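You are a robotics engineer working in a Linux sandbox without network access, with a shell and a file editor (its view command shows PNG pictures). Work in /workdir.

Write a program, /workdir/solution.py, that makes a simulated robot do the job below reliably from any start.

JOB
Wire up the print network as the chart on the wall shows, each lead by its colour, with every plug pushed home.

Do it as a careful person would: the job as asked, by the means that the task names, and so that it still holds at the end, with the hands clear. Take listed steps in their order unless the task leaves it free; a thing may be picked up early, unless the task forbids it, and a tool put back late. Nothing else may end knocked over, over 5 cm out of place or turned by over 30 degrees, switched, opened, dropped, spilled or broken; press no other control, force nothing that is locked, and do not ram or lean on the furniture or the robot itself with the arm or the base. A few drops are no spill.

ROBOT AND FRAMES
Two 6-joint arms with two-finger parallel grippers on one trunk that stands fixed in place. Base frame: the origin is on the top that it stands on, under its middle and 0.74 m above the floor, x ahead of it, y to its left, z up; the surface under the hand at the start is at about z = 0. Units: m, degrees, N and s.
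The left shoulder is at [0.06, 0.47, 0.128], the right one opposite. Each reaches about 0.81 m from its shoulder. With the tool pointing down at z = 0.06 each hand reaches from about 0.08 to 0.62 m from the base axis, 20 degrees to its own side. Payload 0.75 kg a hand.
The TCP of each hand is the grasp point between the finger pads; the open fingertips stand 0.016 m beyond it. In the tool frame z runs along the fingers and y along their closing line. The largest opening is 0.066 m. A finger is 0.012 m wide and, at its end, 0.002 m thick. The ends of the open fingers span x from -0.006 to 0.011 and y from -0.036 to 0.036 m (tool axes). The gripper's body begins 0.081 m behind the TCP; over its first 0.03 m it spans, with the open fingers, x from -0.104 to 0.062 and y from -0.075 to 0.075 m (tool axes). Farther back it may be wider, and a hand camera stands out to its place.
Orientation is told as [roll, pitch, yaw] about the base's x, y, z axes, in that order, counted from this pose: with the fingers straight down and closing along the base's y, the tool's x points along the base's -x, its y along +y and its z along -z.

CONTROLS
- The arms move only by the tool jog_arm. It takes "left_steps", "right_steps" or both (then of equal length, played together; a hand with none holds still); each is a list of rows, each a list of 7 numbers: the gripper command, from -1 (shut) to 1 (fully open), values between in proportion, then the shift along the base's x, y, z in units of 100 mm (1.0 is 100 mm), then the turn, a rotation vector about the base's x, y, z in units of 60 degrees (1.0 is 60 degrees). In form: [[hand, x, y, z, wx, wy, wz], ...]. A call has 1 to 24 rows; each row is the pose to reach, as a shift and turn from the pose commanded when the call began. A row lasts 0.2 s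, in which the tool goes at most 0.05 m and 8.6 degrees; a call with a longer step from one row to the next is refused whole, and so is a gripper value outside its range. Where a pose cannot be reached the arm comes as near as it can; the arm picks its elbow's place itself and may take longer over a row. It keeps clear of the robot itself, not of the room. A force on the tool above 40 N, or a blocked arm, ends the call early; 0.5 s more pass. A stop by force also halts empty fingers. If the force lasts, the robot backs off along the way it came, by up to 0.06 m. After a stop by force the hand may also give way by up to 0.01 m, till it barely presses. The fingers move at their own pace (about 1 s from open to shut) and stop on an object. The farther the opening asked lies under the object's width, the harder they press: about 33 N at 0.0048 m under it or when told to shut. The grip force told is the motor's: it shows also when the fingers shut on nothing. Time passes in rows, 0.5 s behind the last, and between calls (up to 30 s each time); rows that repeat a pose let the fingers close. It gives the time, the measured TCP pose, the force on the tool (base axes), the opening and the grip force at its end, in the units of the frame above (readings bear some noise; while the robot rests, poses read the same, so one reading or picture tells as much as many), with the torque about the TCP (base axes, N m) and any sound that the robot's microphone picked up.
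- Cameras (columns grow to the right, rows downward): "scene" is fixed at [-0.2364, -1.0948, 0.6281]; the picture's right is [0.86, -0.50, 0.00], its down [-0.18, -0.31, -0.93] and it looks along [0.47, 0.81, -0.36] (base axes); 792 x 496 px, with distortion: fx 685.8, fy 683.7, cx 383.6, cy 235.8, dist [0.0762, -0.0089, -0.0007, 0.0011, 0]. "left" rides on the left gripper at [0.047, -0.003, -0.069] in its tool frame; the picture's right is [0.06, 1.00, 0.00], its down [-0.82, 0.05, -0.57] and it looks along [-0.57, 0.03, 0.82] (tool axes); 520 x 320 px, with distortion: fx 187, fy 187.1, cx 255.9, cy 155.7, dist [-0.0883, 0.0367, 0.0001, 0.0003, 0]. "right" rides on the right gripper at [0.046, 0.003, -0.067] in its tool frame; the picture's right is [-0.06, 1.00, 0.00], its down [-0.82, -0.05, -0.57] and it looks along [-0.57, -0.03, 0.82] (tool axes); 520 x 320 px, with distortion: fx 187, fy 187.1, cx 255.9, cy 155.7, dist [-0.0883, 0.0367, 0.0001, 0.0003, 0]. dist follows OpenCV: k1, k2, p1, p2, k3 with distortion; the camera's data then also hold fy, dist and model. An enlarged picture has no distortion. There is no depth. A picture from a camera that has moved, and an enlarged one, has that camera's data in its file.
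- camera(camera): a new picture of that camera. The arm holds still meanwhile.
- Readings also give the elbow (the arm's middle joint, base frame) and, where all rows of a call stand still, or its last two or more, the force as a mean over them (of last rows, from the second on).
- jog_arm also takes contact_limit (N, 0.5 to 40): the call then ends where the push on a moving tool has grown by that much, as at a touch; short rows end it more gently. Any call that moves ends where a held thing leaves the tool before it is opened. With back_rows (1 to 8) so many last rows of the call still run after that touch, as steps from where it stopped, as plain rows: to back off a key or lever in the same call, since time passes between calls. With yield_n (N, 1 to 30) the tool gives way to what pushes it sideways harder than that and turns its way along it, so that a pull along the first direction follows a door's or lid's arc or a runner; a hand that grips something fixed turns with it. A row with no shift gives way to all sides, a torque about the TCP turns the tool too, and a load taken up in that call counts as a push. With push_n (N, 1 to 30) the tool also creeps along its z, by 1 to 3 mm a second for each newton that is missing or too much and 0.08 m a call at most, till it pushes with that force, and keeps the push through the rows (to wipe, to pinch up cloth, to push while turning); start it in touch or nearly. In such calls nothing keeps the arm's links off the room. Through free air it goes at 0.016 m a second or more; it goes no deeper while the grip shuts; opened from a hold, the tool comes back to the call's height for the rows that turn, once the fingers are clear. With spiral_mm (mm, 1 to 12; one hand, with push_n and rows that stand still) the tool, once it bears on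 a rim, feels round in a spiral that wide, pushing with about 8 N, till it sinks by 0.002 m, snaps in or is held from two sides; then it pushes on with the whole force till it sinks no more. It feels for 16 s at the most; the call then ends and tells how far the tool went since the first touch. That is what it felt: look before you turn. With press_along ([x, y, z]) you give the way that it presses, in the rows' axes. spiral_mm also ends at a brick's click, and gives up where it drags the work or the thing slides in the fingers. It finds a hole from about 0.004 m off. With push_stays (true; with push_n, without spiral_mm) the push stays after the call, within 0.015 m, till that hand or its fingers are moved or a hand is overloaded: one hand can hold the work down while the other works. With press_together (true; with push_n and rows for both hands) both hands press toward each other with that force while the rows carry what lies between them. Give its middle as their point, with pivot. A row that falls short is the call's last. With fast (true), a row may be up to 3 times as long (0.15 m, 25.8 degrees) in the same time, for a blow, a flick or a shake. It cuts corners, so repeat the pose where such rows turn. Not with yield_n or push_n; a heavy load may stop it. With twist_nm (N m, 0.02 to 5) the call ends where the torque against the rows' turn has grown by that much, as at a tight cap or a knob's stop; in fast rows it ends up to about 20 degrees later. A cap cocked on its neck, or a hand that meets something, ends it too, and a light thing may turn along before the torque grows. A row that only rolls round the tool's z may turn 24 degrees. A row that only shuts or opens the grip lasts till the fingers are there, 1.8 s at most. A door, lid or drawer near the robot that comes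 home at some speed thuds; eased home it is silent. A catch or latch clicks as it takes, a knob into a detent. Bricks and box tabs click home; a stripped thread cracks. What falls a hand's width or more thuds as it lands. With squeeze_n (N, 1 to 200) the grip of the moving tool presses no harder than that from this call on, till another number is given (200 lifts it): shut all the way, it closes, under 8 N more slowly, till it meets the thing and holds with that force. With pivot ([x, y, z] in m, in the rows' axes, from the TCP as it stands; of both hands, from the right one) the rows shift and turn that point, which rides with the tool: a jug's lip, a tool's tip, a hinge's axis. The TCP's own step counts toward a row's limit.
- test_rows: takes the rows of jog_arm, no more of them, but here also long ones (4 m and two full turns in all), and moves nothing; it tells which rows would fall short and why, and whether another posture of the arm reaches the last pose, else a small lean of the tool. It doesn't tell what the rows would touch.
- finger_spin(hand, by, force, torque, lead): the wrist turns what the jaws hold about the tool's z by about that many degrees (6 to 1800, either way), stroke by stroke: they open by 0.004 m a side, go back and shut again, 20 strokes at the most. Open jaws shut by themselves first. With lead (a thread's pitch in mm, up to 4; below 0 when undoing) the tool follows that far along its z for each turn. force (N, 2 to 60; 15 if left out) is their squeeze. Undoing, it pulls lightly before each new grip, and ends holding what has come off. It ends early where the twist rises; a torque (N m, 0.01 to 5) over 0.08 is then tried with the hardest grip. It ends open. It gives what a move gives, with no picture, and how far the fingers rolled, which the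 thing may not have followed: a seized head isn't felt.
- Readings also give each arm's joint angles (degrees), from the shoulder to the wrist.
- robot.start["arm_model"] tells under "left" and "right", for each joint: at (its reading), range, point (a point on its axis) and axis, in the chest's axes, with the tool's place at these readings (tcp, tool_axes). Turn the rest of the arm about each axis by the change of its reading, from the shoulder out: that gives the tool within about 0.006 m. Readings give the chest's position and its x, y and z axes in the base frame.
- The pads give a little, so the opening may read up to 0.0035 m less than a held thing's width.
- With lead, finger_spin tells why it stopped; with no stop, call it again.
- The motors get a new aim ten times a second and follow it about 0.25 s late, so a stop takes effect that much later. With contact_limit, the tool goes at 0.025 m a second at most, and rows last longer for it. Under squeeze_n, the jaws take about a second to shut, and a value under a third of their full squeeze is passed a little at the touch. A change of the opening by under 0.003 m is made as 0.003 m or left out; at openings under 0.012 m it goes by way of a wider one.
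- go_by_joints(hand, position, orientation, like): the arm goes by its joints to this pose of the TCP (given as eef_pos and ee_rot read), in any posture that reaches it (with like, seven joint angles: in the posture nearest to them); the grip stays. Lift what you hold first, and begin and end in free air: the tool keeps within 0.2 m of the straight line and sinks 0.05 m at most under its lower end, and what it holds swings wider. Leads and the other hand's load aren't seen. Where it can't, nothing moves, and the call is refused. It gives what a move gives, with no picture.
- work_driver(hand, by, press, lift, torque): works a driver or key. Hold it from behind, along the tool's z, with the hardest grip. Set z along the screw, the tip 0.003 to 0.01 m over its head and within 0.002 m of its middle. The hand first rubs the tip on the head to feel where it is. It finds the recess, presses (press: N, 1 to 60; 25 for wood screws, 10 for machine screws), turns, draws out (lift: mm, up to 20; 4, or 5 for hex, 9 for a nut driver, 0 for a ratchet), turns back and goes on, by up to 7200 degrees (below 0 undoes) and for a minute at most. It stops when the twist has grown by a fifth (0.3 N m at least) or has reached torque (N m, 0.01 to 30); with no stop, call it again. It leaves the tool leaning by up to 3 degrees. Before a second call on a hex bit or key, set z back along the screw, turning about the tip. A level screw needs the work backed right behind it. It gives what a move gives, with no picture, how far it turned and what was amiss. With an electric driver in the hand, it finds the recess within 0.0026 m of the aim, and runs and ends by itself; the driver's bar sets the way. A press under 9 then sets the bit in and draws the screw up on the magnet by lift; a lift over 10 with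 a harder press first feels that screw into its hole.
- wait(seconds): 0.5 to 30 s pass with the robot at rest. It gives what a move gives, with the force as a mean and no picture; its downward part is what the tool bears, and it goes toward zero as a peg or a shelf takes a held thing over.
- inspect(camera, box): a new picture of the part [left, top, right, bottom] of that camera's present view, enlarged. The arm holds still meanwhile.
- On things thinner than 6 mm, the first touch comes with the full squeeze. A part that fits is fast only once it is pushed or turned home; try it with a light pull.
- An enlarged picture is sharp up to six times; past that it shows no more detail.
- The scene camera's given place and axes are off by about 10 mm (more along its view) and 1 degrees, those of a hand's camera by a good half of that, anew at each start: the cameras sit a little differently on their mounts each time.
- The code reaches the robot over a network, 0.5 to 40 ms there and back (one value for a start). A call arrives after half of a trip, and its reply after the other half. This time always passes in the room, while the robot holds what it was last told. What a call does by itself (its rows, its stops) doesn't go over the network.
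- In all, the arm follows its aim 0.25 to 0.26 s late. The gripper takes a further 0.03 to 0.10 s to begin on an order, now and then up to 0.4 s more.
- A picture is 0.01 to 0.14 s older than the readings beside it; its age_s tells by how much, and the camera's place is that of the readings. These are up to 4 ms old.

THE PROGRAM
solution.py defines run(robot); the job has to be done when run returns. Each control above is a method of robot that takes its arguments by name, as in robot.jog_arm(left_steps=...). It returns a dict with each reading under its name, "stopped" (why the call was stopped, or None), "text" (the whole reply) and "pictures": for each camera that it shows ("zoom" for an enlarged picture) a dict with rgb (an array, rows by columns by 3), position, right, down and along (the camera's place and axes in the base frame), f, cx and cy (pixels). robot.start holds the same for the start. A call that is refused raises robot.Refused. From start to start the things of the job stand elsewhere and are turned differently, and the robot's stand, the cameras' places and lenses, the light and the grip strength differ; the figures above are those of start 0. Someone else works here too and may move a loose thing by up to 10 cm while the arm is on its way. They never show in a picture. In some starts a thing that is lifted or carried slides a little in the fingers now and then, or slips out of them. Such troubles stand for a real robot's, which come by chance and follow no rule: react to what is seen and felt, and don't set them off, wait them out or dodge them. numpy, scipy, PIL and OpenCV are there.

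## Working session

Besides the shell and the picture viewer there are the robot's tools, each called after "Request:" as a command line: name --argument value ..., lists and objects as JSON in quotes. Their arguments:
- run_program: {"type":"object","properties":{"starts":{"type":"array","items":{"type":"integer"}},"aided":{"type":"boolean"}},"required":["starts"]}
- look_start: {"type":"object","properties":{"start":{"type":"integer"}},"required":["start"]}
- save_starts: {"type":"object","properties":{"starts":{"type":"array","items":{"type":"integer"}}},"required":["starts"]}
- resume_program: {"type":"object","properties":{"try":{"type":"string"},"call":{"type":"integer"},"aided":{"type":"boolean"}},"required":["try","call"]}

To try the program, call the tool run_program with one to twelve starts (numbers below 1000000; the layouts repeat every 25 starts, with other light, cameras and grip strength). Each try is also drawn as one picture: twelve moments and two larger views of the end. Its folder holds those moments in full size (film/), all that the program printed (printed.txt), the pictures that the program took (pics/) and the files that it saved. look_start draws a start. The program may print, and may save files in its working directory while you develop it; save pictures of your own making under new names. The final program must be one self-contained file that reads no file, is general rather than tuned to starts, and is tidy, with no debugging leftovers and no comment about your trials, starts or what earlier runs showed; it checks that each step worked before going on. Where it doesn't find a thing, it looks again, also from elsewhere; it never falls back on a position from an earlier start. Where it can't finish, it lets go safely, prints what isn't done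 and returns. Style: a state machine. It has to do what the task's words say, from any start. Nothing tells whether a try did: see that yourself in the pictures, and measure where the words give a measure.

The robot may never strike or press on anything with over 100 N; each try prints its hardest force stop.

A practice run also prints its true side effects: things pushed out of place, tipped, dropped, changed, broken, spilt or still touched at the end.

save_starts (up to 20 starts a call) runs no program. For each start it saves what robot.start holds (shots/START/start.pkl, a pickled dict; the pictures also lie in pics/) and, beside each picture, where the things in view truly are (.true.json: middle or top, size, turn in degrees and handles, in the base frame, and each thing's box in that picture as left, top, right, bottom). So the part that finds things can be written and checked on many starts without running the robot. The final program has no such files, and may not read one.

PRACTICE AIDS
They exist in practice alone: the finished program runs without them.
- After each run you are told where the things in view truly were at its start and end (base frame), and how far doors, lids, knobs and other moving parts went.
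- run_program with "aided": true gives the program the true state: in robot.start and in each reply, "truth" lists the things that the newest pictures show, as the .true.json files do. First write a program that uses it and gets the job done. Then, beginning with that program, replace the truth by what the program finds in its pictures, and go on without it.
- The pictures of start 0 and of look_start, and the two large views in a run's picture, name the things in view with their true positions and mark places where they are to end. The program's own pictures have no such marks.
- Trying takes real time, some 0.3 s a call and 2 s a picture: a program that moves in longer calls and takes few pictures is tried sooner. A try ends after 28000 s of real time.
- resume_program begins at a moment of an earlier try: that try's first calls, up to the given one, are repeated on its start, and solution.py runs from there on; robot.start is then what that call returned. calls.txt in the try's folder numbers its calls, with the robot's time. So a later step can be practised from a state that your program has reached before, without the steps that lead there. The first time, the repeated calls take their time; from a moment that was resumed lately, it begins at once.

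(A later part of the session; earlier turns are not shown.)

```bash
cd /workdir && cat src/10_geom.py src/40_plugs.py
```

```text
from collections import Counter
from contextlib import suppress
from dataclasses import dataclass

import cv2
import numpy as np
from scipy.linalg import block_diag
from scipy.optimize import lsq_linear
from scipy.spatial.transform import Rotation

MM = 0.001
DEG = np.pi / 180


# ---------------------------------------------------------------------------------------------
# Geometry
# ---------------------------------------------------------------------------------------------

def turn(vector):
    return Rotation.from_rotvec(vector).as_matrix()


def frame(axes=np.eye(3), origin=(0, 0, 0)):
    pose = np.eye(4)
    pose[:3, :3], pose[:3, 3] = axes, origin
    return pose


def inverse(pose):
    return frame(pose[:3, :3].T, -pose[:3, :3].T @ pose[:3, 3])


def apply(pose, points):
    return np.asarray(points) @ pose[:3, :3].T + pose[:3, 3]


def moved(pose, step):
    """The pose shifted by step[:3] and turned about its own origin by step[3:], in outer axes."""
    return frame(turn(step[3:]) @ pose[:3, :3], pose[:3, 3] + step[:3])


def shifted(pose, shift):
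    return frame(pose[:3, :3], pose[:3, 3] + shift)


def between(start, end):
    """The step for which moved(start, step) is end."""
    rotation = Rotation.from_matrix(end[:3, :3] @ start[:3, :3].T)
    return np.r_[end[:3, 3] - start[:3, 3], rotation.as_rotvec()]


def unit(vectors):
    return vectors / (np.linalg.norm(vectors, axis=-1, keepdims=True) + 1e-12)


def grid(*axes):
    return np.stack(np.meshgrid(*axes, indexing="ij"), axis=-1).reshape(-1, len(axes))


def ramp(values, zero, one):
    return np.clip((values - zero) / (one - zero), 0, 1)


def tool_axes(roll_pitch_yaw):
    return Rotation.from_euler("xyz", roll_pitch_yaw, degrees=True).as_matrix() * [-1, 1, -1]


def tilted(tilt, yaw=0):
    """Tool axes with the fingers leaning forward from straight down, then turned about the vertical."""
    return tool_axes([0, -tilt, yaw])


def spread(shift, angle):
    """A 6 x 6 covariance from standard deviations in mm and degrees (one value or three each)."""
    return np.diag(np.r_[np.ones(3) * shift * MM, np.ones(3) * angle * DEG] ** 2)


def in_axes(covariance, axes):
    both = np.kron(np.eye(2), axes)
    return both @ covariance @ both.T


class Picture:
    """An undistorted picture of a hand camera, with the camera's pose as the robot reads it."""

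    def __init__(self, data):
        self.rgb = np.asarray(data["rgb"], np.float32)
        self.grey = self.rgb.mean(axis=2)
        self.size = np.array(self.grey.shape[::-1])
        self.f = float(data["f"])
        self.centre = np.array([data["cx"], data["cy"]], float)
        axes = Rotation.from_matrix(np.column_stack([data["right"], data["down"], data["along"]]))
        self.read_pose = frame(axes.as_matrix(), data["position"])

    def project(self, points):
        """Pixels of points given in the camera's frame."""
        return points[..., :2] / np.maximum(points[..., 2:], 1e-4) * self.f + self.centre

    def contains(self, pixels, margin=3):
        return np.all((pixels >= margin) & (pixels <= self.size - 1 - margin), axis=-1)

    def on_plane(self, image, to_camera, origin, along_columns, along_rows, size):
        """The image as it lies on a plane, and a mask of the part of the plane that is in view."""
        axes = to_camera[:3, :3]
        columns = np.column_stack([axes @ along_columns, axes @ along_rows, apply(to_camera, origin)])
        lens = np.array([[self.f, 0, self.centre[0]], [0, self.f, self.centre[1]], [0, 0, 1]])
        flags = cv2.INTER_LINEAR | cv2.WARP_INVERSE_MAP
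        flat = cv2.warpPerspective(image, lens @ columns, size, flags=flags,
                                   borderMode=cv2.BORDER_REPLICATE)
        seen = cv2.warpPerspective(np.ones_like(self.grey), lens @ columns, size, flags=flags) > 0.99
        depth = columns[2] @ np.stack([*np.meshgrid(*map(np.arange, size)), np.ones(size[::-1])], 1)
        return flat, seen & (depth > 0)


def sample(image, pixels):
    pixels = pixels.astype(np.float32)
    return cv2.remap(image, pixels[..., 0], pixels[..., 1], cv2.INTER_LINEAR,
                     borderMode=cv2.BORDER_REPLICATE)


def blurred(image, sigma):
    return cv2.GaussianBlur(image, (0, 0), sigma)


def cover(mask, picture, to_camera, solids):
    """Sets the mask to 1 where the convex solids, each given by its corners, show in the picture."""
    for corners in solids:
        points = apply(to_camera, corners)
        if points[:, 2].min() > 5 * MM:
            hull = cv2.convexHull(picture.project(points).astype(np.float32))
            cv2.fillConvexPoly(mask, np.int32(hull * 4), 1, shift=2)
    return mask


def best_offsets(response, window):
    """For each row of edge responses: the offset of the peak from the middle, and its height."""
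    reach = response.shape[1] // 2
    inner = response[:, 1:-1]
    peaks = np.where((inner >= response[:, :-2]) & (inner > response[:, 2:]), inner, 0)
    offsets = np.arange(1 - reach, reach)
    index = np.argmax(peaks * np.exp(-0.5 * (offsets / np.reshape(window, (-1, 1))) ** 2), axis=1)
    rows = np.arange(len(response))
    low, top, high = (response[rows, index + k] for k in range(3))
    fraction = np.clip(0.5 * (low - high) / np.minimum(low - 2 * top + high, -1e-6), -0.5, 0.5)
    return offsets[index] + fraction, peaks[rows, index]


def edge_step(picture, pose, points, normals, offsets, weights, prior, prior_covariance, scale):
    """One robust update of an object's pose in the camera's frame from matched edge points.

    The points (camera frame) were seen `offsets` pixels along their image normals. Returns the new
    pose, what the edges alone tell about it (information matrix), and each point's final weight.
    """
    depth = points[:, 2:]
    gradient = np.c_[normals, -np.sum(normals * points[:, :2], axis=1) / depth[:, 0]]
    gradient *= picture.f / depth
    jacobian = np.c_[gradient, np.cross(points - pose[:3, 3], gradient)]
    stiffness = np.linalg.inv(prior_covariance)
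    pull = stiffness @ between(pose, prior)
    step = np.zeros(6)
    for width in (4 * scale, 2 * scale, scale, scale):
        fit = np.clip(1 - ((offsets - jacobian @ step) / width) ** 2, 0, 1) ** 2
        weighted = jacobian.T * (weights * fit)
        information = weighted @ jacobian
        step = np.linalg.solve(information + stiffness, weighted @ offsets + pull)
    return moved(pose, step), information, fit * (weights > 0)


# ---------------------------------------------------------------------------------------------
# Plugs. A plug's frame: the middle of its body, x toward its nose, z up when it is upright.
# ---------------------------------------------------------------------------------------------

HUES = {"red": (-2, 11, 0.45), "orange": (25, 10, 0.45), "yellow": (48, 11, 0.45),     # hue, its spread,
        "green": (124, 30, 0.32), "blue": (216, 25, 0.42)}                              # least saturation
COLOURS = (*HUES, "black", "grey")
BODY = 32 * MM


def rounded_box(size, radius, middle=(0, 0, 0)):
    angles = np.linspace(0, np.pi / 2, 4)
    corner = np.array([[np.cos(a) * np.cos(b), np.sin(a) * np.cos(b), np.sin(b)]
                       for a in angles for b in angles[:-1]] + [[0, 0, 1]])
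    signs = grid([-1, 1], [-1, 1], [-1, 1])[:, None]
    return ((signs * (np.divide(size, 2) - radius + radius * corner)).reshape(-1, 3) + middle) * MM


def turned_part(*profile):
    return np.vstack([np.c_[np.full(24, x), circle(0, 0, 2 * radius, 24)] for x, radius in profile]) * MM


@dataclass(frozen=True)
class Shape:
    width: float
    height: float
    nose_length: float
    body: np.ndarray
    nose: np.ndarray

    @property
    def tip(self):
        return np.array([BODY / 2 + self.nose_length, 0, 0])

    def hulls(self, pose):
        """Two convex solids that enclose a plug at this pose, with a little to spare."""
        return [apply(pose, np.vstack([self.body, end]) * [1.05, 1.2, 1.2]) for end in (self.nose, BOOT)]


BOOT = turned_part((-16, 4.5), (-31, 2.85))
CORD = turned_part((-29.5, 3.6), (-45, 3.6))
SPINE = grid(np.arange(-28, 14, 4), [0], [0]) * MM
SHAPES = {
    "lan": Shape(14.6 * MM, 14 * MM, 14 * MM, rounded_box((32, 14.6, 14), 1.7),
                 rounded_box((14, 11.7, 8), 0.1, (23, 0, 0))),
    "usb": Shape(16 * MM, 12 * MM, 10 * MM, rounded_box((32, 16, 12), 1.7),
                 rounded_box((10, 12, 4.5), 0.1, (21, 0, 0))),
    "dc": Shape(14 * MM, 14 * MM, 9.5 * MM, turned_part((16, 6.1), (15.7, 6.7), (15.1, 7), (-13.1, 7), (-16, 5)),
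                turned_part((16, 2.75), (25.5, 2.75))),
}


@dataclass(eq=False)
class Plug:
    """A plug as it was last seen, and how clearly."""
    pose: np.ndarray
    score: float


def separation(plug, other):
    """The least distance between the axes of two plugs."""
    return np.linalg.norm(apply(plug, SPINE)[:, None] - apply(other, SPINE), axis=2).min()


def silhouette(picture, pose, parts, covers, spacing):
    """Points (camera frame) on the outline of convex parts, and their outward normals in the picture.

    Points that fall inside another part or inside one of the covers are left out.
    """
    hulls = []
    for part in (*parts, *covers):
        points = apply(pose, part)
        pixels = picture.project(points)
        ring = cv2.convexHull(pixels.astype(np.float32), returnPoints=False)[:, 0]
        ring = np.r_[ring, ring[0]]
        edges = np.diff(pixels[ring], axis=0)
        hulls.append((points[ring], pixels[ring[:-1]], edges, unit(edges[:, ::-1] * [1, -1])))
    step = spacing * picture.f / max(pose[2, 3], 0.02)
    all_points, all_normals = [], []
    for index, (corners, _, edges, normals) in enumerate(hulls[:len(parts)]):
        run = np.r_[0, np.cumsum(np.linalg.norm(edges, axis=1))]
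        places = np.arange(0, run[-1], max(step, run[-1] / 300))
        points = np.column_stack([np.interp(places, run, axis) for axis in corners.T])
        pixels, free = picture.project(points), np.ones(len(points), bool)
        for _, starts, _, outward in hulls[:index] + hulls[index + 1:]:
            free &= np.max(pixels @ outward.T - np.sum(starts * outward, axis=1), axis=1) > 0.3 * step
        all_points.append(points[free])
        all_normals.append(normals[np.searchsorted(run, places[free], "right") - 1])
    return np.vstack(all_points), np.vstack(all_normals)


class View:
    """A picture, the pose in the row's frame from which it was taken, and its colours."""

    def __init__(self, picture, camera, hidden, landmarks=0):
        self.picture, self.camera, self.to_camera = picture, camera, inverse(camera)
        self.hidden, self.landmarks = hidden, landmarks
        pixels = np.dstack(np.meshgrid(*map(np.arange, picture.size)))
        rays = np.dstack([(pixels - picture.centre) / picture.f, np.ones_like(picture.grey)]) @ camera[:3, :3].T
        ground = camera[:3, 3] + rays * camera[2, 3] / np.maximum(-rays[..., 2:], 1e-3)
        self.table = (ground[..., 0] < 0) & (np.abs(ground[..., 1] + 0.04) < 0.54) & (hidden < 0.5)
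        self.relative = blurred(picture.rgb, 0.8) / self.table_colour()
        self.tone = blurred(np.sqrt(picture.rgb), 0.9)
        self.maps = {}

    def table_colour(self):
        """The colour that the bare table has, or would have, at each pixel."""
        small = cv2.resize(self.picture.rgb, None, fx=0.2, fy=0.2, interpolation=cv2.INTER_AREA)
        size, level = small.shape[1::-1], small.mean(axis=2)
        bare = cv2.resize(np.float32(self.table), size, interpolation=cv2.INTER_AREA) > 0.9
        bare &= np.ptp(small, axis=2) < 0.35 * level
        if bare.sum() < 20:
            return np.full(3, np.percentile(level, 95), np.float32)
        bare &= level > 0.6 * np.percentile(level[bare], 80)
        sigma = np.clip(0.004 * self.picture.f / self.camera[2, 3], 4, 14)
        tint, level = small / (level[..., None] + 1), level[..., None]

        def local(values, where, alike):
            mean = usual = np.median(values[where], axis=0)
            for _ in range(3):
                weight = np.float32(where & alike(values / mean))
                mean = (blurred(values * weight[..., None], sigma).reshape(values.shape) + 0.01 * usual) \
                    / (blurred(weight, sigma)[..., None] + 0.01)
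            return mean

        unclipped = bare & (small.max(axis=2) < 249)
        colour = local(level, bare, lambda ratio: ratio[..., 0] > 0.93) \
            * local(tint, unclipped if unclipped.sum() > 20 else bare, lambda ratio: np.ptp(ratio, axis=2) < 0.045)
        return cv2.resize(colour, tuple(self.picture.size))

    def likeness(self, colour):
        """From 0 to 1 at each pixel: how much it looks like a lead of this colour."""
        if colour not in self.maps:
            red, green, blue = np.moveaxis(self.relative, 2, 0)
            level = self.relative.mean(axis=2)
            saturation = np.ptp(self.relative, axis=2) / (self.relative.max(axis=2) + 0.1)
            if colour in HUES:
                hue, width, full = HUES[colour]
                off = (np.arctan2(1.732 * (green - blue), 2 * red - green - blue) / DEG - hue + 180) % 360 - 180
                likeness = ramp(saturation, 0.12, full) * ramp(np.abs(off), 1.4 * width, 0.8 * width)
            elif colour == "black":
                likeness = ramp(level, 0.6, 0.4) * ramp(saturation, 0.3, 0.18)
            else:
                tint = blurred((blue - (red + green) / 2) / (level + 0.1), 0.8)
                likeness = ramp(tint, 0.012, 0.048) * ramp(level, 0.3, 0.42) * ramp(level, 1.02, 0.95) \
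                    * ramp(saturation, 0.24, 0.16)
            self.maps[colour] = np.float32(likeness)
        return self.maps[colour]

    def shows(self, points):
        """Which of the points (row frame) are in the picture and not behind the fingers."""
        points = apply(self.to_camera, points)
        pixels = self.picture.project(points)
        return self.picture.contains(pixels) & (points[:, 2] > 0) & (sample(self.hidden, pixels[None])[0] < 0.5)

    def shows_plug(self, pose):
        return self.shows(apply(pose, grid([-36, -16, 0, 10], [-4, 4], [0]) * MM)).all()

    def match(self, colour, kind, pose, shifts=np.zeros((1, 3))):
        """How well a plug at this pose, moved by each of the shifts, matches the colours: up to 1."""
        pose, shifts = self.to_camera @ pose, shifts @ self.camera[:3, :3]
        points, normals = silhouette(self.picture, pose, (SHAPES[kind].body, BOOT), (CORD,), 3 * MM)
        pixels = self.picture.project(points[None] + shifts[:, None])
        across = normals * max(1.8, 1.6 * MM * self.picture.f / max(pose[2, 3], 0.02))
        likeness = self.likeness(colour)
        known = self.picture.contains(pixels) * (1 - sample(self.hidden, pixels + across))
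        contrast = (sample(likeness, pixels - across) - sample(likeness, pixels + across)) * known
        spine = apply(pose, SPINE)
        filled = sample(likeness, self.picture.project(spine[None] + shifts[:, None])).mean(axis=1)
        return contrast.sum(axis=1) / np.maximum(known.sum(axis=1), 0.6 * len(points)) * (0.4 + 0.6 * filled)

    def best_match(self, colour, kind, poses, shifts):
        scores = np.array([self.match(colour, kind, pose, shifts) for pose in poses])
        row, column = np.unravel_index(np.argmax(scores), scores.shape)
        return shifted(poses[row], shifts[column]), scores[row, column]

    def refine(self, colour, kind, pose, prior, covariance):
        """Fits a plug's outline to the edges. The covariance is in the axes of the prior pose."""
        shape, picture = SHAPES[kind], self.picture
        pose, prior = self.to_camera @ pose, self.to_camera @ prior
        covariance = in_axes(covariance, prior[:3, :3])
        per_mm = picture.f * MM / max(pose[2, 3], 0.02)
        for reach in (1.8, 1.2, 0.8, 0.5):
            points, normals = silhouette(picture, pose, (shape.body, BOOT), (CORD,), MM * max(1, 1.5 / per_mm))
            pixels, window = picture.project(points), reach * per_mm + 1
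            steps = np.arange(-int(window) - 2, int(window) + 3)
            lines = pixels[:, None] + steps[:, None] * normals[:, None]
            edge = np.linalg.norm(np.gradient(sample(self.tone, lines), axis=1), axis=2)
            aside = normals[:, None] * max(2, 0.7 * per_mm)
            leaving = sample(self.likeness(colour), lines - aside) - sample(self.likeness(colour), lines + aside)
            offsets, strength = best_offsets(np.minimum(edge, 1.5) * (0.25 + np.maximum(leaving, 0)) + 0.05 * edge,
                                             window)
            noise = max(0.7, 0.25 * per_mm)
            weights = ramp(strength, 0.04, 0.25) * picture.contains(pixels) / noise ** 2
            pose = edge_step(picture, pose, points, normals, offsets, weights, prior, covariance,
                             max(window, 1.5 * noise))[0]
        return self.camera @ pose

    def trailing_cord(self, colour, pose):
        """From 0 to 1: how much it looks as if a cord left the back of a plug at this pose."""
        bends, lengths = np.meshgrid(np.arange(-48, 49, 6) * DEG, np.arange(3, 31, 3), indexing="ij")
        points = np.dstack([-31 - lengths * np.cos(bends), lengths * np.sin(bends), -lengths / 8]) * MM
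        pixels = self.picture.project(apply(self.to_camera @ pose, points))
        along = np.where(self.picture.contains(pixels), sample(self.likeness(colour), pixels), 0.5)
        return min(1, 1.3 * along.mean(axis=1).max())

    def plug_score(self, colour, kind, pose):
        return self.match(colour, kind, pose)[0] * (0.65 + 0.35 * self.trailing_cord(colour, pose))

    def loose_plugs(self, colour, kind, least=0.35):
        """The plugs of a colour that lie on the table, the clearest first."""
        shape, cell = SHAPES[kind], 2 * MM
        origin = np.array([0, 0.52, shape.height / 2])
        flat, seen = self.picture.on_plane(self.likeness(colour) * self.table, self.to_camera, origin,
                                           [0, -cell, 0], [-cell, 0, 0], (560, 200))
        thick, found = blurred(flat * seen, 2.2), []
        for _ in range(8):
            _, peak, _, (column, row) = cv2.minMaxLoc(thick)
            if peak < 0.42:
                break
            cv2.circle(thick, (column, row), 9, 0, -1)
            place = origin - np.array([row, column, 0]) * cell
            if any(np.linalg.norm(place - plug.pose[:3, 3]) < 0.02 and plug.score > 0.7 for plug in found):
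                continue
            shifts = grid(*[np.arange(-12, 13, 2)] * 2, [0]) * MM
            guesses = [self.best_match(colour, kind, [frame(turn([0, 0, yaw]), place)], shifts)
                       for yaw in np.arange(-180, 180, 15) * DEG]
            pose, score = max(guesses, key=lambda guess: guess[1] * (2 + self.trailing_cord(colour, guess[0])))
            if score < 0.7 * least:
                continue
            poses = [moved(pose, np.array([0, 0, 0, 0, 0, yaw])) for yaw in np.arange(-9, 10, 3) * DEG]
            pose, _ = self.best_match(colour, kind, poses, grid(*[np.arange(-2, 3)] * 2, [0]) * MM)
            pose = self.refine(colour, kind, pose, pose, spread(np.array([3, 3, 1.5]), np.array([2, 3, 6])))
            score = self.plug_score(colour, kind, pose)
            if score > least and self.shows_plug(pose):
                found.append(Plug(pose, score))
        distinct = []
        for plug in sorted(found, key=lambda plug: -plug.score):
            if all(separation(plug.pose, other.pose) > 9 * MM for other in distinct):
                distinct.append(plug)
        return distinct
```

```bash
cd /workdir && cat src/30_row.py src/35_fingers.py src/45_chart.py; cat shim.py; cat sm.py pv.sh lv.py pi.py mv.py f1.py
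```

```text
# ---------------------------------------------------------------------------------------------
# The row of devices. Its frame: x into the fronts, y to the left, z up from the table.
# ---------------------------------------------------------------------------------------------

@dataclass(frozen=True)
class Device:
    name: str
    middle: float       # mm to the right of the gateway's middle
    width: float
    height: float
    ink: int            # 1 for light lettering, -1 for dark
    vents_show: bool
    title_size: float
    sockets: tuple      # label, kind, mm to the right of the device's middle
    lid: float = 0

    @property
    def top(self):
        return self.height + self.lid


DEVICES = (
    Device("DISK", -337, 46, 120, 1, False, 9.45, (("USB", "usb", 0),)),
    Device("COMPUTER", -234, 120, 84, 1, True, 9.45, (("USB", "usb", -30), ("LAN", "lan", 30))),
    Device("MODEM", -129, 50, 150, -1, True, 0, (("OUT", "lan", 0),)),
    Device("GATEWAY", 0, 168, 84, 1, True, 9.45,
           (("WAN", "lan", -54), ("LAN 1", "lan", 0), ("LAN 2", "lan", 54))),
    Device("PRINT SERVER", 173, 138, 84, -1, True, 9.45,
           (("LAN", "lan", -46), ("USB", "usb", 0), ("DC IN", "dc", 46))),
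    Device("LABEL PRINTER", 317, 110, 125, 1, False, 8.07,
           (("USB", "usb", -26), ("DC IN", "dc", 26)), lid=18),
    Device("POWER", 437, 90, 84, -1, True, 9.45, (("DC A", "dc", -23), ("DC B", "dc", 23))),
)
SOCKET_HEIGHT = 45
SOCKET_MOUTH = {"usb": (13.2, 5.65), "lan": (13.0, 9.05), "dc": (6.55, 6.55)}
SOCKET_RIM = 0.72


@dataclass(frozen=True)
class Socket:
    name: str
    kind: str
    y: float

    @property
    def pose(self):
        return frame(origin=(0, self.y, SOCKET_HEIGHT * MM))


SOCKETS = tuple(Socket(f"{device.name} {label}", kind, -(device.middle + offset) * MM)
                for device in DEVICES for label, kind, offset in device.sockets)


def rectangle(x, y, width, height):
    return np.array([[-1, -1], [1, -1], [1, 1], [-1, 1]]) * [width / 2, height / 2] + [x, y]


def circle(x, y, diameter, corners=16):
    angles = np.arange(corners) * 2 * np.pi / corners
    return np.c_[np.cos(angles), np.sin(angles)] * diameter / 2 + [x, y]


def lettering(text, middle, baseline, size):
    """The text's letters, each a list of outlines: the outer one first, then its holes."""
    letters, pen = [], 0
    for index, letter in enumerate(text):
        advance, outlines = GLYPHS[letter]
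        if outlines:
            letters.append([np.array([corner.split(",") for corner in outline.split()], float)
                            + [pen, 0] for outline in outlines.split("|")])
        pen += advance + KERNING.get(text[index:index + 2], 0)
    return [[(outline - [pen / 2, 0]) * size / 100 + [middle, baseline] for outline in letter]
            for letter in letters]


def front_marks():
    """All that is printed on the fronts, as (outlines, 1 if light or -1 if dark)."""
    for device in DEVICES:
        if device.title_size:
            baseline = device.height - 5 - device.title_size - 0.4 * (device.height > 100)
            for letter in lettering(device.name, device.middle, baseline, device.title_size):
                yield letter, device.ink
        for label, kind, offset in device.sockets:
            x = device.middle + offset
            for letter in lettering(label, x, SOCKET_HEIGHT + 12.4, 7.63):
                yield letter, device.ink
            mouth, rim = (circle(x, SOCKET_HEIGHT, size[0]) if kind == "dc"
                          else rectangle(x, SOCKET_HEIGHT, *size)
                          for size in np.add(SOCKET_MOUTH[kind], [[0], [2 * SOCKET_RIM]]))
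            yield ([rim, mouth], 1) if device.ink > 0 else ([(rim + 3 * mouth) / 4], -1)
        if device.vents_show:
            for x in np.arange(8, device.width - 8, 7) - device.width / 2:
                yield [rectangle(device.middle + x + 1.27, 13.2, 2.55, 12.1)], -1


class Fronts:
    """Finds the row of devices in a picture by what is printed on their fronts."""

    LEFT, TOP, WIDTH, HEIGHT = -520, 180, 1160, 230     # extent of the drawing, mm

    def __init__(self):
        points, brighter = [], []
        drawing = np.zeros((self.HEIGHT * 4, self.WIDTH * 4), np.float32)
        for outlines, tone in front_marks():
            pixels = [((outline - [self.LEFT, self.TOP]) * [4, -4] + 1.5) * 16 for outline in outlines]
            cv2.fillPoly(drawing, [np.int32(p) for p in pixels], tone, shift=4)
            for index, outline in enumerate(outlines):
                sense = np.sign(cv2.contourArea(outline.astype(np.float32), oriented=True))
                for a, b in zip(outline, np.roll(outline, -1, axis=0)):
                    count = int(np.linalg.norm(b - a) / 0.9)
                    inward = unit(np.array([a[1] - b[1], b[0] - a[0]])) * sense * (-1 if index else 1)
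                    points += [a + (b - a) * (k + 1) / (count + 1) for k in range(count)]
                    brighter += [inward * tone] * count
        in_row = np.array([[0, -1, 0], [0, 0, 1]])
        self.points, self.brighter = np.array(points) @ in_row * MM, np.array(brighter) @ in_row
        drawing = cv2.resize(drawing, (self.WIDTH, self.HEIGHT), interpolation=cv2.INTER_AREA)
        self.drawing = blurred(drawing, 1.0) - blurred(drawing, 3.0)

    def search(self, picture, camera, depths, yaws, rolls, reach):
        """Poses of the camera in the row's frame, near the guess, under which the fronts match best."""
        flat_size, results = (260, 140), []
        smooth = blurred(picture.grey, 0.4 * picture.f * MM / abs(camera[0, 3]))
        for depth in depths:
            for yaw in yaws:
                for roll in rolls:
                    guess = moved(camera, np.array([depth, 0, 0, roll, 0, yaw]))
                    left = int(np.clip(-guess[1, 3] / MM - 130, self.LEFT + 130, 250))
                    flat, seen = picture.on_plane(smooth, inverse(guess), [0, -left * MM, 135 * MM],
                                                  [0, -MM, 0], [0, 0, -MM], flat_size)
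                    detail = blurred(flat, 0.9) - blurred(flat, 3.0)
                    detail *= cv2.erode(np.uint8(seen), np.ones((5, 5)))
                    detail /= np.sqrt(blurred(detail ** 2, 5.0) + 9)
                    x, y = left - self.LEFT, self.TOP - 135
                    part = self.drawing[y - reach[1]:y + flat_size[1] + reach[1],
                                        x - reach[0]:x + flat_size[0] + reach[0]]
                    score = cv2.matchTemplate(part, detail, cv2.TM_CCORR)
                    _, best, _, (column, row) = cv2.minMaxLoc(score)
                    shift = np.array([0, reach[0] - column, reach[1] - row]) * MM
                    results.append((best / (np.linalg.norm(detail) + 1), shifted(guess, shift)))
        return [pose for _, pose in sorted(results, key=lambda result: -result[0])]

    def fit(self, picture, camera, prior, covariance, hidden=None, reaches=(1.6, 1.0, 0.6, 0.4, 0.4)):
        """Refines the camera's pose in the row's frame. Returns it, the information that the picture
        gives about it, and the points of the fronts that matched."""
        smooth = blurred(picture.grey, 0.8)
        slopes = np.dstack([cv2.Sobel(smooth, cv2.CV_32F, *axis, scale=1 / 8) for axis in ((1, 0), (0, 1))])
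        information, matched = np.zeros((6, 6)), np.zeros((0, 3))
        for reach in reaches:
            to_camera = inverse(camera)
            points = apply(to_camera, self.points)
            pixels = picture.project(points)
            shown = picture.contains(pixels) & (points[:, 2] > 0.02)
            if reach > 1.5:     # the vents all look alike, so they join in only near the end
                shown &= self.points[:, 2] > 0.03
            if hidden is not None and shown.any():
                shown[shown] = sample(hidden, pixels[shown][None])[0] < 0.5
            if shown.sum() < 12:
                return camera, np.zeros((6, 6)), np.zeros((0, 3))
            points, pixels = points[shown], pixels[shown]
            along = np.cross([1, 0, 0], self.brighter[shown]) @ to_camera[:3, :3].T
            tangents = unit(picture.project(points + along * MM) - pixels)
            across = picture.project(points + self.brighter[shown] @ to_camera[:3, :3].T * MM) - pixels
            normals = tangents[:, ::-1] * [1, -1]
            normals *= np.sign(np.sum(normals * across, axis=1))[:, None]
            per_mm = picture.f * MM / np.median(points[:, 2])
            steps = np.arange(-int(reach * per_mm) - 2, int(reach * per_mm) + 3)
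            slope = sample(slopes, pixels[:, None] + steps[:, None] * normals[:, None])
            response = np.einsum("nsk,nk->ns", slope, normals) \
                - 0.7 * np.abs(np.einsum("nsk,nk->ns", slope, tangents))
            offsets, strength = best_offsets(response, reach * per_mm + 1)
            noise = max(0.6, 0.2 * per_mm)
            weights = np.clip(strength / 3 - 0.5, 0, 1) / (1.5 * noise) ** 2
            # The fit moves the fronts about the camera; the camera moves the opposite way.
            axes = camera[:3, :3]
            nudge, information, fit = edge_step(
                picture, np.eye(4), points, normals, offsets, weights,
                inverse(inverse(camera) @ prior), in_axes(covariance, axes.T),
                max(reach * per_mm, 1.6 * noise))
            camera, information = camera @ inverse(nudge), in_axes(information, axes)
            matched = self.points[shown][(fit > 0.4) & (strength > 3)]
        return camera, information, matched

    def locate(self, picture, prior, covariance, hidden):
        """Like fit, from as wide a search as the prior's spread calls for."""
        sigma = np.sqrt(np.diag(covariance))
        if sigma[:3].max() < 1.5 * MM:
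            return self.fit(picture, prior, prior, covariance, hidden)
        if sigma[:3].max() < 0.02:
            starts = self.search(picture, prior, np.arange(-2, 3) * sigma[0], [0], [0], (20, 20))[:2]
        else:
            starts = self.search(picture, prior, np.arange(-0.12, 0.12, 0.01), np.array([-3, 0, 3]) * DEG,
                                 np.array([-4, 0, 4]) * DEG, (120, 25))[:4]
        best = (prior, np.zeros((6, 6)), np.zeros((0, 3)))
        for _ in range(3):
            fits = [self.fit(picture, start, prior, covariance, hidden, (3, 2.5, 2, 1.6, 1, 0.6, 0.4, 0.4))
                    for start in starts]
            fitted = max(fits, key=lambda fit: len(fit[2]))
            if len(fitted[2]) <= 1.03 * len(best[2]):
                break
            best, pivot = fitted, frame(origin=fitted[2].mean(axis=0))
            starts = [pivot @ frame(turn(np.multiply(angle, DEG))) @ inverse(pivot) @ best[0]
                      for angle in ([0, 0, 2.5], [0, 0, -2.5], [0, 2.5, 0], [0, -2.5, 0])]
        return best


FRONTS = Fronts()


# ---------------------------------------------------------------------------------------------
# The fingertips, which show where a hand's camera truly sits
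# ---------------------------------------------------------------------------------------------

# Corners of a fingertip's outline in tool axes (mm); y counts outward from the pad.
FINGER_OUTLINE = np.array([[9.3, 7.7, 3.2], [7.4, 0, 16.15], [-2.9, 0, 15.85], [-10.6, 2.05, -6.75]])


def finger_edges(gap):
    points, directions = [], []
    for side in (1, -1):
        corners = (FINGER_OUTLINE * MM + [0, gap / 2, 0]) * [1, side, 1]
        for a, b in zip(corners, corners[1:]):
            points.append(a + (b - a) * np.linspace(0.12, 0.88, 14)[:, None])
            directions.append(np.tile(unit(b - a) * side, (14, 1)))
    return np.vstack(points), np.vstack(directions)


def fit_fingers(picture, gap, stated):
    """The tool's pose in the camera's frame, and the share of the fingers' outline that matched."""
    points, directions = finger_edges(gap)

    def outline(pose):
        pixels = picture.project(apply(pose, points))
        tangents = unit(picture.project(apply(pose, points + directions * MM)) - pixels)
        return pixels, tangents[:, ::-1] * [-1, 1]

    tone = np.sqrt(picture.grey)
    shifts = grid(*[np.arange(-21, 22, 1.5) * MM] * 3)
    pixels = picture.project(apply(stated, points)[None] + shifts[:, None])
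    normals, coarse = outline(stated)[1], blurred(tone, 2.5)
    contrast = sample(coarse, pixels + 4 * normals) - sample(coarse, pixels - 4 * normals)
    pose = shifted(stated, shifts[np.argmax(np.clip(contrast, -3, 3).sum(axis=1))])
    fine = blurred(tone, 0.8)
    for reach in (10, 6, 4, 3, 3):
        pixels, normals = outline(pose)
        steps = np.arange(-reach - 1, reach + 2)
        response = np.gradient(sample(fine, pixels[:, None] + steps[:, None] * normals[:, None]), axis=1)
        offsets, strength = best_offsets(response, reach)
        weights = (strength > 0.3) * picture.contains(pixels) / 0.5 ** 2
        pose, _, fit = edge_step(picture, pose, apply(pose, points), normals, offsets, weights,
                                 stated, spread(8, 0.4), reach / 2)
    return pose, np.mean(fit > 0.5)


def finger_mask(picture, gap, tool_in_camera):
    """1 where the fingers cover the picture."""
    roots = [[-23.6, 5.5, -45], [-23.6, 45, -45], [17.5, 42, -50], [16, 6, -45]]
    corners = np.vstack([FINGER_OUTLINE, roots]) * MM + [0, gap / 2, 0]
    return cover(np.zeros_like(picture.grey), picture, tool_in_camera, (corners, corners * [1, -1, 1]))


# ---------------------------------------------------------------------------------------------
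# The chart. It draws the devices as they stand, with a square in the lead's colour for each socket.
# ---------------------------------------------------------------------------------------------

WALL = 0.17         # about how far the wall is behind the fronts


def colour_name(relative):
    """The lead's colour that is nearest to a colour given relative to white."""
    red, green, blue = relative
    if relative.max() < 0.33 or np.ptp(relative) < 0.25 * relative.max():
        return "black" if relative.mean() < 0.36 else "grey"
    hue = np.arctan2(1.732 * (green - blue), 2 * red - green - blue) / DEG
    return min(HUES, key=lambda name: abs((hue - HUES[name][0] + 180) % 360 - 180))


def terminal_colours(picture, camera):
    """The colours of the chart's squares that the picture shows, from left to right."""
    cell = 1.5 * MM
    flat, seen = picture.on_plane(picture.rgb, inverse(camera), [WALL, 0.6, 0.6], [0, -cell, 0], [0, 0, -cell],
                                  (880, 300))
    paper = cv2.morphologyEx(blurred(flat, 1.5), cv2.MORPH_CLOSE, np.ones((31, 31)))
    relative = blurred(flat, 0.7) / (paper + 1)
    inked = cv2.morphologyEx((1 - relative.min(axis=2)) * seen, cv2.MORPH_OPEN, np.ones((9, 9)))
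    _, _, boxes, middles = cv2.connectedComponentsWithStats(np.uint8(inked > 0.18))
    squares = middles[(boxes[:, 2:4].max(axis=1) < 26) & (np.ptp(boxes[:, 2:4], axis=1) < 6)]
    rows = [squares[np.abs(squares[:, 1] - row) < 7] for row in squares[:, 1]]
    return [colour_name(relative[row - 2:row + 3, column - 2:column + 3].mean(axis=(0, 1)))
            for column, row in sorted(np.int32(max(rows, key=len, default=[])).tolist())]


def is_wiring(colours):
    """Whether these colours, one for each socket, join the sockets in pairs of one kind."""
    pairs = Counter(zip(colours, (socket.kind for socket in SOCKETS)))
    return len(colours) == len(SOCKETS) and set(pairs.values()) == {2} and len(set(colours)) == len(pairs)
# ---- development shim: logging and checkpoints
import pickle,traceback,os,sys,json,copy
np.set_printoptions(precision=1,suppress=True,linewidth=200)
_CFG=json.load(open('/workdir/cfg.json'))
_U=np.r_[[1e3]*3,[1/DEG]*3]; _LOG=[]; _S=dict(calls=0,state='',job=None); _F=None
def _p(*a): print(*a,file=_F,flush=True)
def _e(T): return np.r_[T[:3,3]*1e3,Rotation.from_matrix(T[:3,:3]).as_euler('xyz',degrees=True)]
class _Robot:
    def __init__(s,r): s.r=r; s.start=r.start; s.Refused=r.Refused
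    def __getattr__(s,n):
        f=getattr(s.r,n)
        def g(**k):
            _S['calls']+=1; r=f(**k); _S['t']=r.get('t',_S.get('t')); return r
        return g
def _wrap(cls,name,after):
    f=getattr(cls,name)
    def g(s,*a,**k):
        r=f(s,*a,**k); after(s,r,*a,**k); return r
    setattr(cls,name,g)
def _look(a,V,*x,**k):
    P=V.picture; t=_S['job'].task
    _LOG.append(dict(rgb=np.uint8(P.rgb),f=P.f,cx=P.centre[0],cy=P.centre[1],right=[1,0,0],down=[0,1,0],along=[0,0,1],position=[0,0,0],tag=_S['state'],hand=a.hand,cam=a.camera,tool=a.tool,gap=a.gap,tic=a.calibration.tool_in_camera,row=a.calibration.row(),fits=[],seated=[SOCKETS.index(s) for s in _S['job'].seated],
        task=t and dict(colour=t.colour,kind=t.kind,held=t.held,plug=t.plug.pose,socket=t.socket and SOCKETS.index(t.socket)),truth=a.reply.get('truth')))
    _p('    pic',len(_LOG)-1,'marks',V.landmarks,_S.pop('loc',''))
_wrap(Arm,'look',_look)
def _loc(s,r,P,prior,S,h):
    d=between(prior,r[0]); _S['loc']='%d %s chi %.0f'%(len(r[2]),d*_U,d@np.linalg.solve(S,d))
_wrap(Fronts,'locate',_loc)
def _ref(V,r,colour,kind,*a,**k):
    if _LOG: _LOG[-1]['fits'].append((colour,kind,r))
_wrap(View,'refine',_ref)
_MOVES=[]
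_play0=Arm.play
def _play1(a,aims,*x,**k):
    q0,a0=a.joints,a.aim
    try: r=_play0(a,aims,*x,**k)
    except Setback: _play(a,'x',aims); raise
    _MOVES.append(dict(hand=a.hand,state=_S['state'],q0=q0,a0=a0,aims=np.array(aims),q=a.joints,stopped=r,k=k,fr=a.friction,F=a.reading('force'),call=_S['calls'])); return r
Arm.play=_play1
def _play(a,r,aims,touching=False,**k):
    t=_S['job'].task; h=a.hand
    ex=[l.replace('the commanded pose is now the measured one','').replace('tool went since the first touch','went') for l in a.reply['text'].split('\n') if l and not l.startswith(('left_','right_','chest','t:','left joints','right joints','stops so far'))]
    if _S['state'] in ('align','enter','push','withdraw') or r or ex or _S['state'] in _CFG.get('trace',()):
        pos='tip %s'%_e(a.tool@t.held@frame(origin=(BODY/2+t.shape.nose_length,0,0))).__sub__(np.r_[t.socket.pose[:3,3]*1e3,0,0,0]) if t and t.held is not None and t.socket else 'tool %s'%(a.tool[:3,3]*1e3)
        _p('    #%d'%_S['calls'],pos,'F',a.reading('force'),'gap %.1f'%(a.gap*1e3),' '.join(ex)[:230])
_wrap(Arm,'play',_play)
_wrap(Job,'find_held',lambda j,r,*a,**k:_p('    held',_e(frame(tilted(j.task.tilt))@r[0]),'%.2f was %.2f'%r[1:],_e(frame(tilted(j.task.tilt))@j.task.held)[[0,2,4]],'gap %.1f'%(j.task.arm.gap*1e3),j.task.arm.reading('grasp_force')))
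_wrap(Job,'find_in_socket',lambda j,r,v,s:_p('    INSOCKET',s.name,'out %.1f score %.2f'%((home(s)[0,3]-r.pose[0,3])*1e3,r.score)))
_wrap(Job,'after_setback',lambda j,r,s,t:_p('  !! SETBACK',s.__name__,j.task and j.task.socket.name,type(t).__name__,str(t)[:150],'->',r and r.__name__))
_ff=fit_fingers
def fit_fingers(*a): r=_ff(*a); _p('    fingers %.2f'%r[1]); return r
_tc=terminal_colours
def terminal_colours(*a): r=_tc(*a); _p('    chart',' '.join(r)); return r
def _name(s): return getattr(s,'__name__',None)
def _dump(job,state):
    for a in (job.left,job.right): a.robot,a._r=None,a.reply; a.reply={k:v for k,v in a.reply.items() if k!='pictures'}
    tr,job.troubles=job.troubles,None
    try: b=_pk(job)
    finally:
        job.troubles=tr
        for a in (job.left,job.right): a.robot=_S['robot']; a.reply=a.__dict__.pop('_r')
    open('ck/%d.pkl'%_S['calls'],'wb').write(pickle.dumps((b,state)))
def _pk(job):
    import io
    class Pk(pickle.Pickler):
        def persistent_id(s,o):
            if isinstance(o,Socket): return ('S',SOCKETS.index(o))
            if isinstance(o,type) and o.__name__ in globals() and globals()[o.__name__] is o and o.__module__==Job.__module__: return ('C',o.__name__)
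        def reducer_override(s,o):
            if type(o).__module__==Job.__module__ and not isinstance(o,type) and hasattr(o,'__dict__') and not callable(o):
                return object.__new__,(type(o),),{k:v for k,v in o.__dict__.items() if k!='_r'}
            return NotImplemented
    f=io.BytesIO(); Pk(f).dump(job); return f.getvalue()
def _unpk(b):
    import io
    class Un(pickle.Unpickler):
        def persistent_load(s,i): return SOCKETS[i[1]] if i[0]=='S' else globals()[i[1]]
    return Un(io.BytesIO(b)).load()
class _Done(BaseException): pass
def _step(job,state):
    n=_name(state); _S['state']=n; t=job.task
    if n=='choose' and len(job.seated)>=_CFG.get('limit',99) or n==_CFG.get('until') or _S['calls']>_CFG.get('calls',1200): raise _Done
    if n=='approach': _p('==',t.colour,t.socket and t.socket.name,t.arm.hand,t.tilt,'' if t.direct else 'INDIRECT',_e(t.plug.pose),'%.2f'%t.plug.score)
    if n=='choose': _p('  loose',' '.join('%s(%s)'%(c[:3],';'.join('%.0f,%.0f,%.0f,%.1f'%(*_e(p.pose)[[0,1,5]],p.score) for p in v)) for c,v in job.loose.items() if v))
    _p('  %s #%d t=%s'%(n,_S['calls'],_S.get('t')))
    _dump(job,n); return state()
if hasattr(Job,'step'): Job.step=lambda j,s:_step(j,s)
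def run(robot):
    global _F
    _F=open('log.txt','w'); os.makedirs('ck',exist_ok=True); R=_S['robot']=_Robot(robot)
    try:
        if not robot.start['t']: job=_S['job']=Job(R); state=job.choose
        else:
            d,c=_CFG['resume']; b,n=pickle.load(open(f'/workdir/runs/{d}/ck/{c}.pkl','rb')); job=_S['job']=_unpk(b); _S['calls']=c
            for k,v in Job(_Robot(type('R',(),dict(start=pickle.load(open('/workdir/shots/0/start.pkl','rb')),Refused=None))())).__dict__.items(): job.__dict__.setdefault(k,v)
            for a in (job.left,job.right): a.robot=R
            job.troubles=Setback,robot.Refused
            state=getattr(job,_CFG.get('state',n))
        if 'exec' in _CFG: exec(open('/workdir/'+_CFG['exec']).read(),dict(globals(),job=job))
        else: job.run(state)
    except _Done: pass
    except Exception: traceback.print_exc(file=_F)
    _p('END',_S.get('t'),_S['calls'],'seated',len(job.seated),'checked',len(job.checked)); pickle.dump((_LOG,{}),open('pics.pkl','wb')); pickle.dump(_MOVES,open('moves.pkl','wb'))
# sm.py RUNPREFIX [v]: one line for each plug (v) or only the troubles
import sys,re,glob
v=len(sys.argv)>2
for d in sorted(glob.glob(f'/workdir/runs/{sys.argv[1]}*')):
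    try: L=open(d+'/log.txt').read().split('\n')
    except: continue
    print('###',d.split('/')[-1],[l for l in L if l.startswith('END')])
    cur=None; st=''; out=[]; bad=False; chk=[]
    def flush():
        global cur,bad
        if cur and (v or bad): print(cur)
        cur=None; bad=False
    tip=None
    for l in L:
        m=re.match(r'  (\w+) #(\d+)',l)
        if l.startswith('=='):
            flush(); cur=re.sub(r'\s+',' ',l[3:]); cur=re.sub(r'\[ ?(\S+) (\S+) (\S+) \S+ \S+ (\S+?) ?\]',lambda m:'(%.0f,%.0f,%.0f;%.0f)'%tuple(map(float,m.groups())),cur); bad='INDIRECT' in l; continue
        if m:
            if st=='align' and tip and cur: cur+=' at(%s,%s,%s)'%tuple(tip[:3])
            if st=='push' and cur: cur+=' push%d->(%s,%s,%s)'%(n-1,*tip[:3]); bad|=n>7
            st=m[1]; n=0
            if st=='approach' and cur: cur='#'+m[2]+' '+cur
            if st in('withdraw','put_down') and cur: cur+=' '+st.upper()+'#'+m[2]; bad=True
            if st in ('check','search','finish'): flush()
            if st=='search': print('  SEARCH #'+m[2])
            continue
        t=re.search(r'tip \[([^\]]*)\]',l)
        if t:
            tip=t[1].split(); n+=1
            if st=='enter' and n==1: cur+=' E:%s(%s,%s,%s)'%('snap' if 'snap' in l else 'sank' if 'sank' in l else 'none',*tip[:3])
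        if 'held [' in l and st=='examine' and cur:
            h=re.search(r'held \[([^\]]*)\] (\S+)',l); x=h[1].split(); cur+=' h(%s,%s,%s|%s)'%(x[0],x[2],x[4],h[2])
        if 'INSOCKET' in l and st=='check': x=l.split(); chk.append(x[-3]+'/'+x[-1][1:])
        if 'SETBACK' in l:
            if cur: cur+=' !!'+l[13:150]; bad=True
            else: print(l[:200])
        elif re.search('leant|blocked|limit|thud|Error|left the|heard: (?!snap)',l):
            s=' <<'+re.sub(r'.*gap \S+','',l)[:90]+'>>'
            if cur: cur+=s; bad=True
            else: print(l[:200])
    flush(); print('  check',' '.join(chk))
#!/bin/bash
# pv.sh run cols scale from to [from to ...]
r=$1; c=$2; k=$3; shift 3; e=""
while [ $# -gt 1 ]; do e="$e$(python3 pi.py $r $1 $2)+"; shift 2; done
python3 lv.py $r $c $k "i in $e()" $1
# lv.py run cols scale expr : pictures with fits drawn
from dev import *
from mont import mont
L,_=pickle.load(open(f'runs/{sys.argv[1]}/pics.pkl','rb')); ims=[]; k=float(sys.argv[3])
for i,p in enumerate(L):
    if eval(sys.argv[4]):
        V=type('V',(),dict(picture=Picture(p),to_camera=inverse(p['cam']))); im=canvas(V,k)
        if len(sys.argv)<6:
            for c,kind,pose in p['fits']: draw(im,V,kind,pose,k)
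        im=np.ascontiguousarray(im[::-1,::-1]); cv2.putText(im,f"{i} {p['tag']}",(3,14),0,0.5,(255,0,255),1); ims.append(im)
mont(ims,'v/a.png',int(sys.argv[2]),flip=False)
# pi.py run from to : picture numbers by state between two calls
import sys,re
st='';c=0;o=[]
for l in open(f'/workdir/runs/{sys.argv[1]}/log.txt'):
    m=re.match(r'  (\w+) #(\d+)',l)
    if m: st,c=m[1],int(m[2])
    m=re.match(r'    pic (\d+)',l)
    if m and int(sys.argv[2])<=c<=int(sys.argv[3]): o.append(int(m[1]))
print(tuple(o)+(-1,))
# mv.py run from to : tool poses (row frame, by the calibration at 'from') after each move
from f1 import *
import glob
run,a0,a1=sys.argv[1],int(sys.argv[2]),int(sys.argv[3])
cs=sorted(int(os.path.basename(f)[:-4]) for f in glob.glob(f'runs/{run}/ck/*.pkl'))
M=pickle.load(open(f'runs/{run}/moves.pkl','rb'))
np.set_printoptions(precision=1)
for m in M:
    if a0<m['call']<=a1:
        j=load_job(run,max(c for c in cs if c<m['call'])); a=getattr(j,m['hand']); c=a.calibration
        T=c.camera(m['q'],0)@c.tool_in_camera; e=eul(T@frame(np.diag([-1,1,-1.])))
        s=''
        if m['state']=='grasp': s='err %s'%(between(j.grasp_pose(),T)*U)
        print(m['call'],m['state'],len(m['aims']),T[:3,3]*1e3,e,m['F'],s,m['stopped'] or '')
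from dev import *
import io
def load_job(run,call):
    b,n=pickle.load(open(f'/workdir/runs/{run}/ck/{call}.pkl','rb'))
    import core
    class Un(pickle.Unpickler):
        def persistent_load(s,i): return SOCKETS[i[1]] if i[0]=='S' else getattr(core,i[1])
    return Un(io.BytesIO(b)).load()
if __name__=='__main__':
    j=load_job('024_start0',318); t=j.task; a=t.arm
    print(np.degrees(a.kinematics.limits).T)
    for tilt in (15,25,35):
      g=grasp_for(t.plug,t.kind,tilt)
      for T in (g,backed(g,HOVER),shifted(backed(g,HOVER),[0,0,.04])):
        q=a.calibration.joints_for(T,a.home_joints,np.zeros(6)); print(tilt,np.degrees(q),a.ease_at(T,PICK_OPENING))
    for c in ('green',):
        for p in j.loose[c]:
            for s in j.open_sockets(c): print(c,s.name,p[:3,3]*1e3,j.way(p,s))
```

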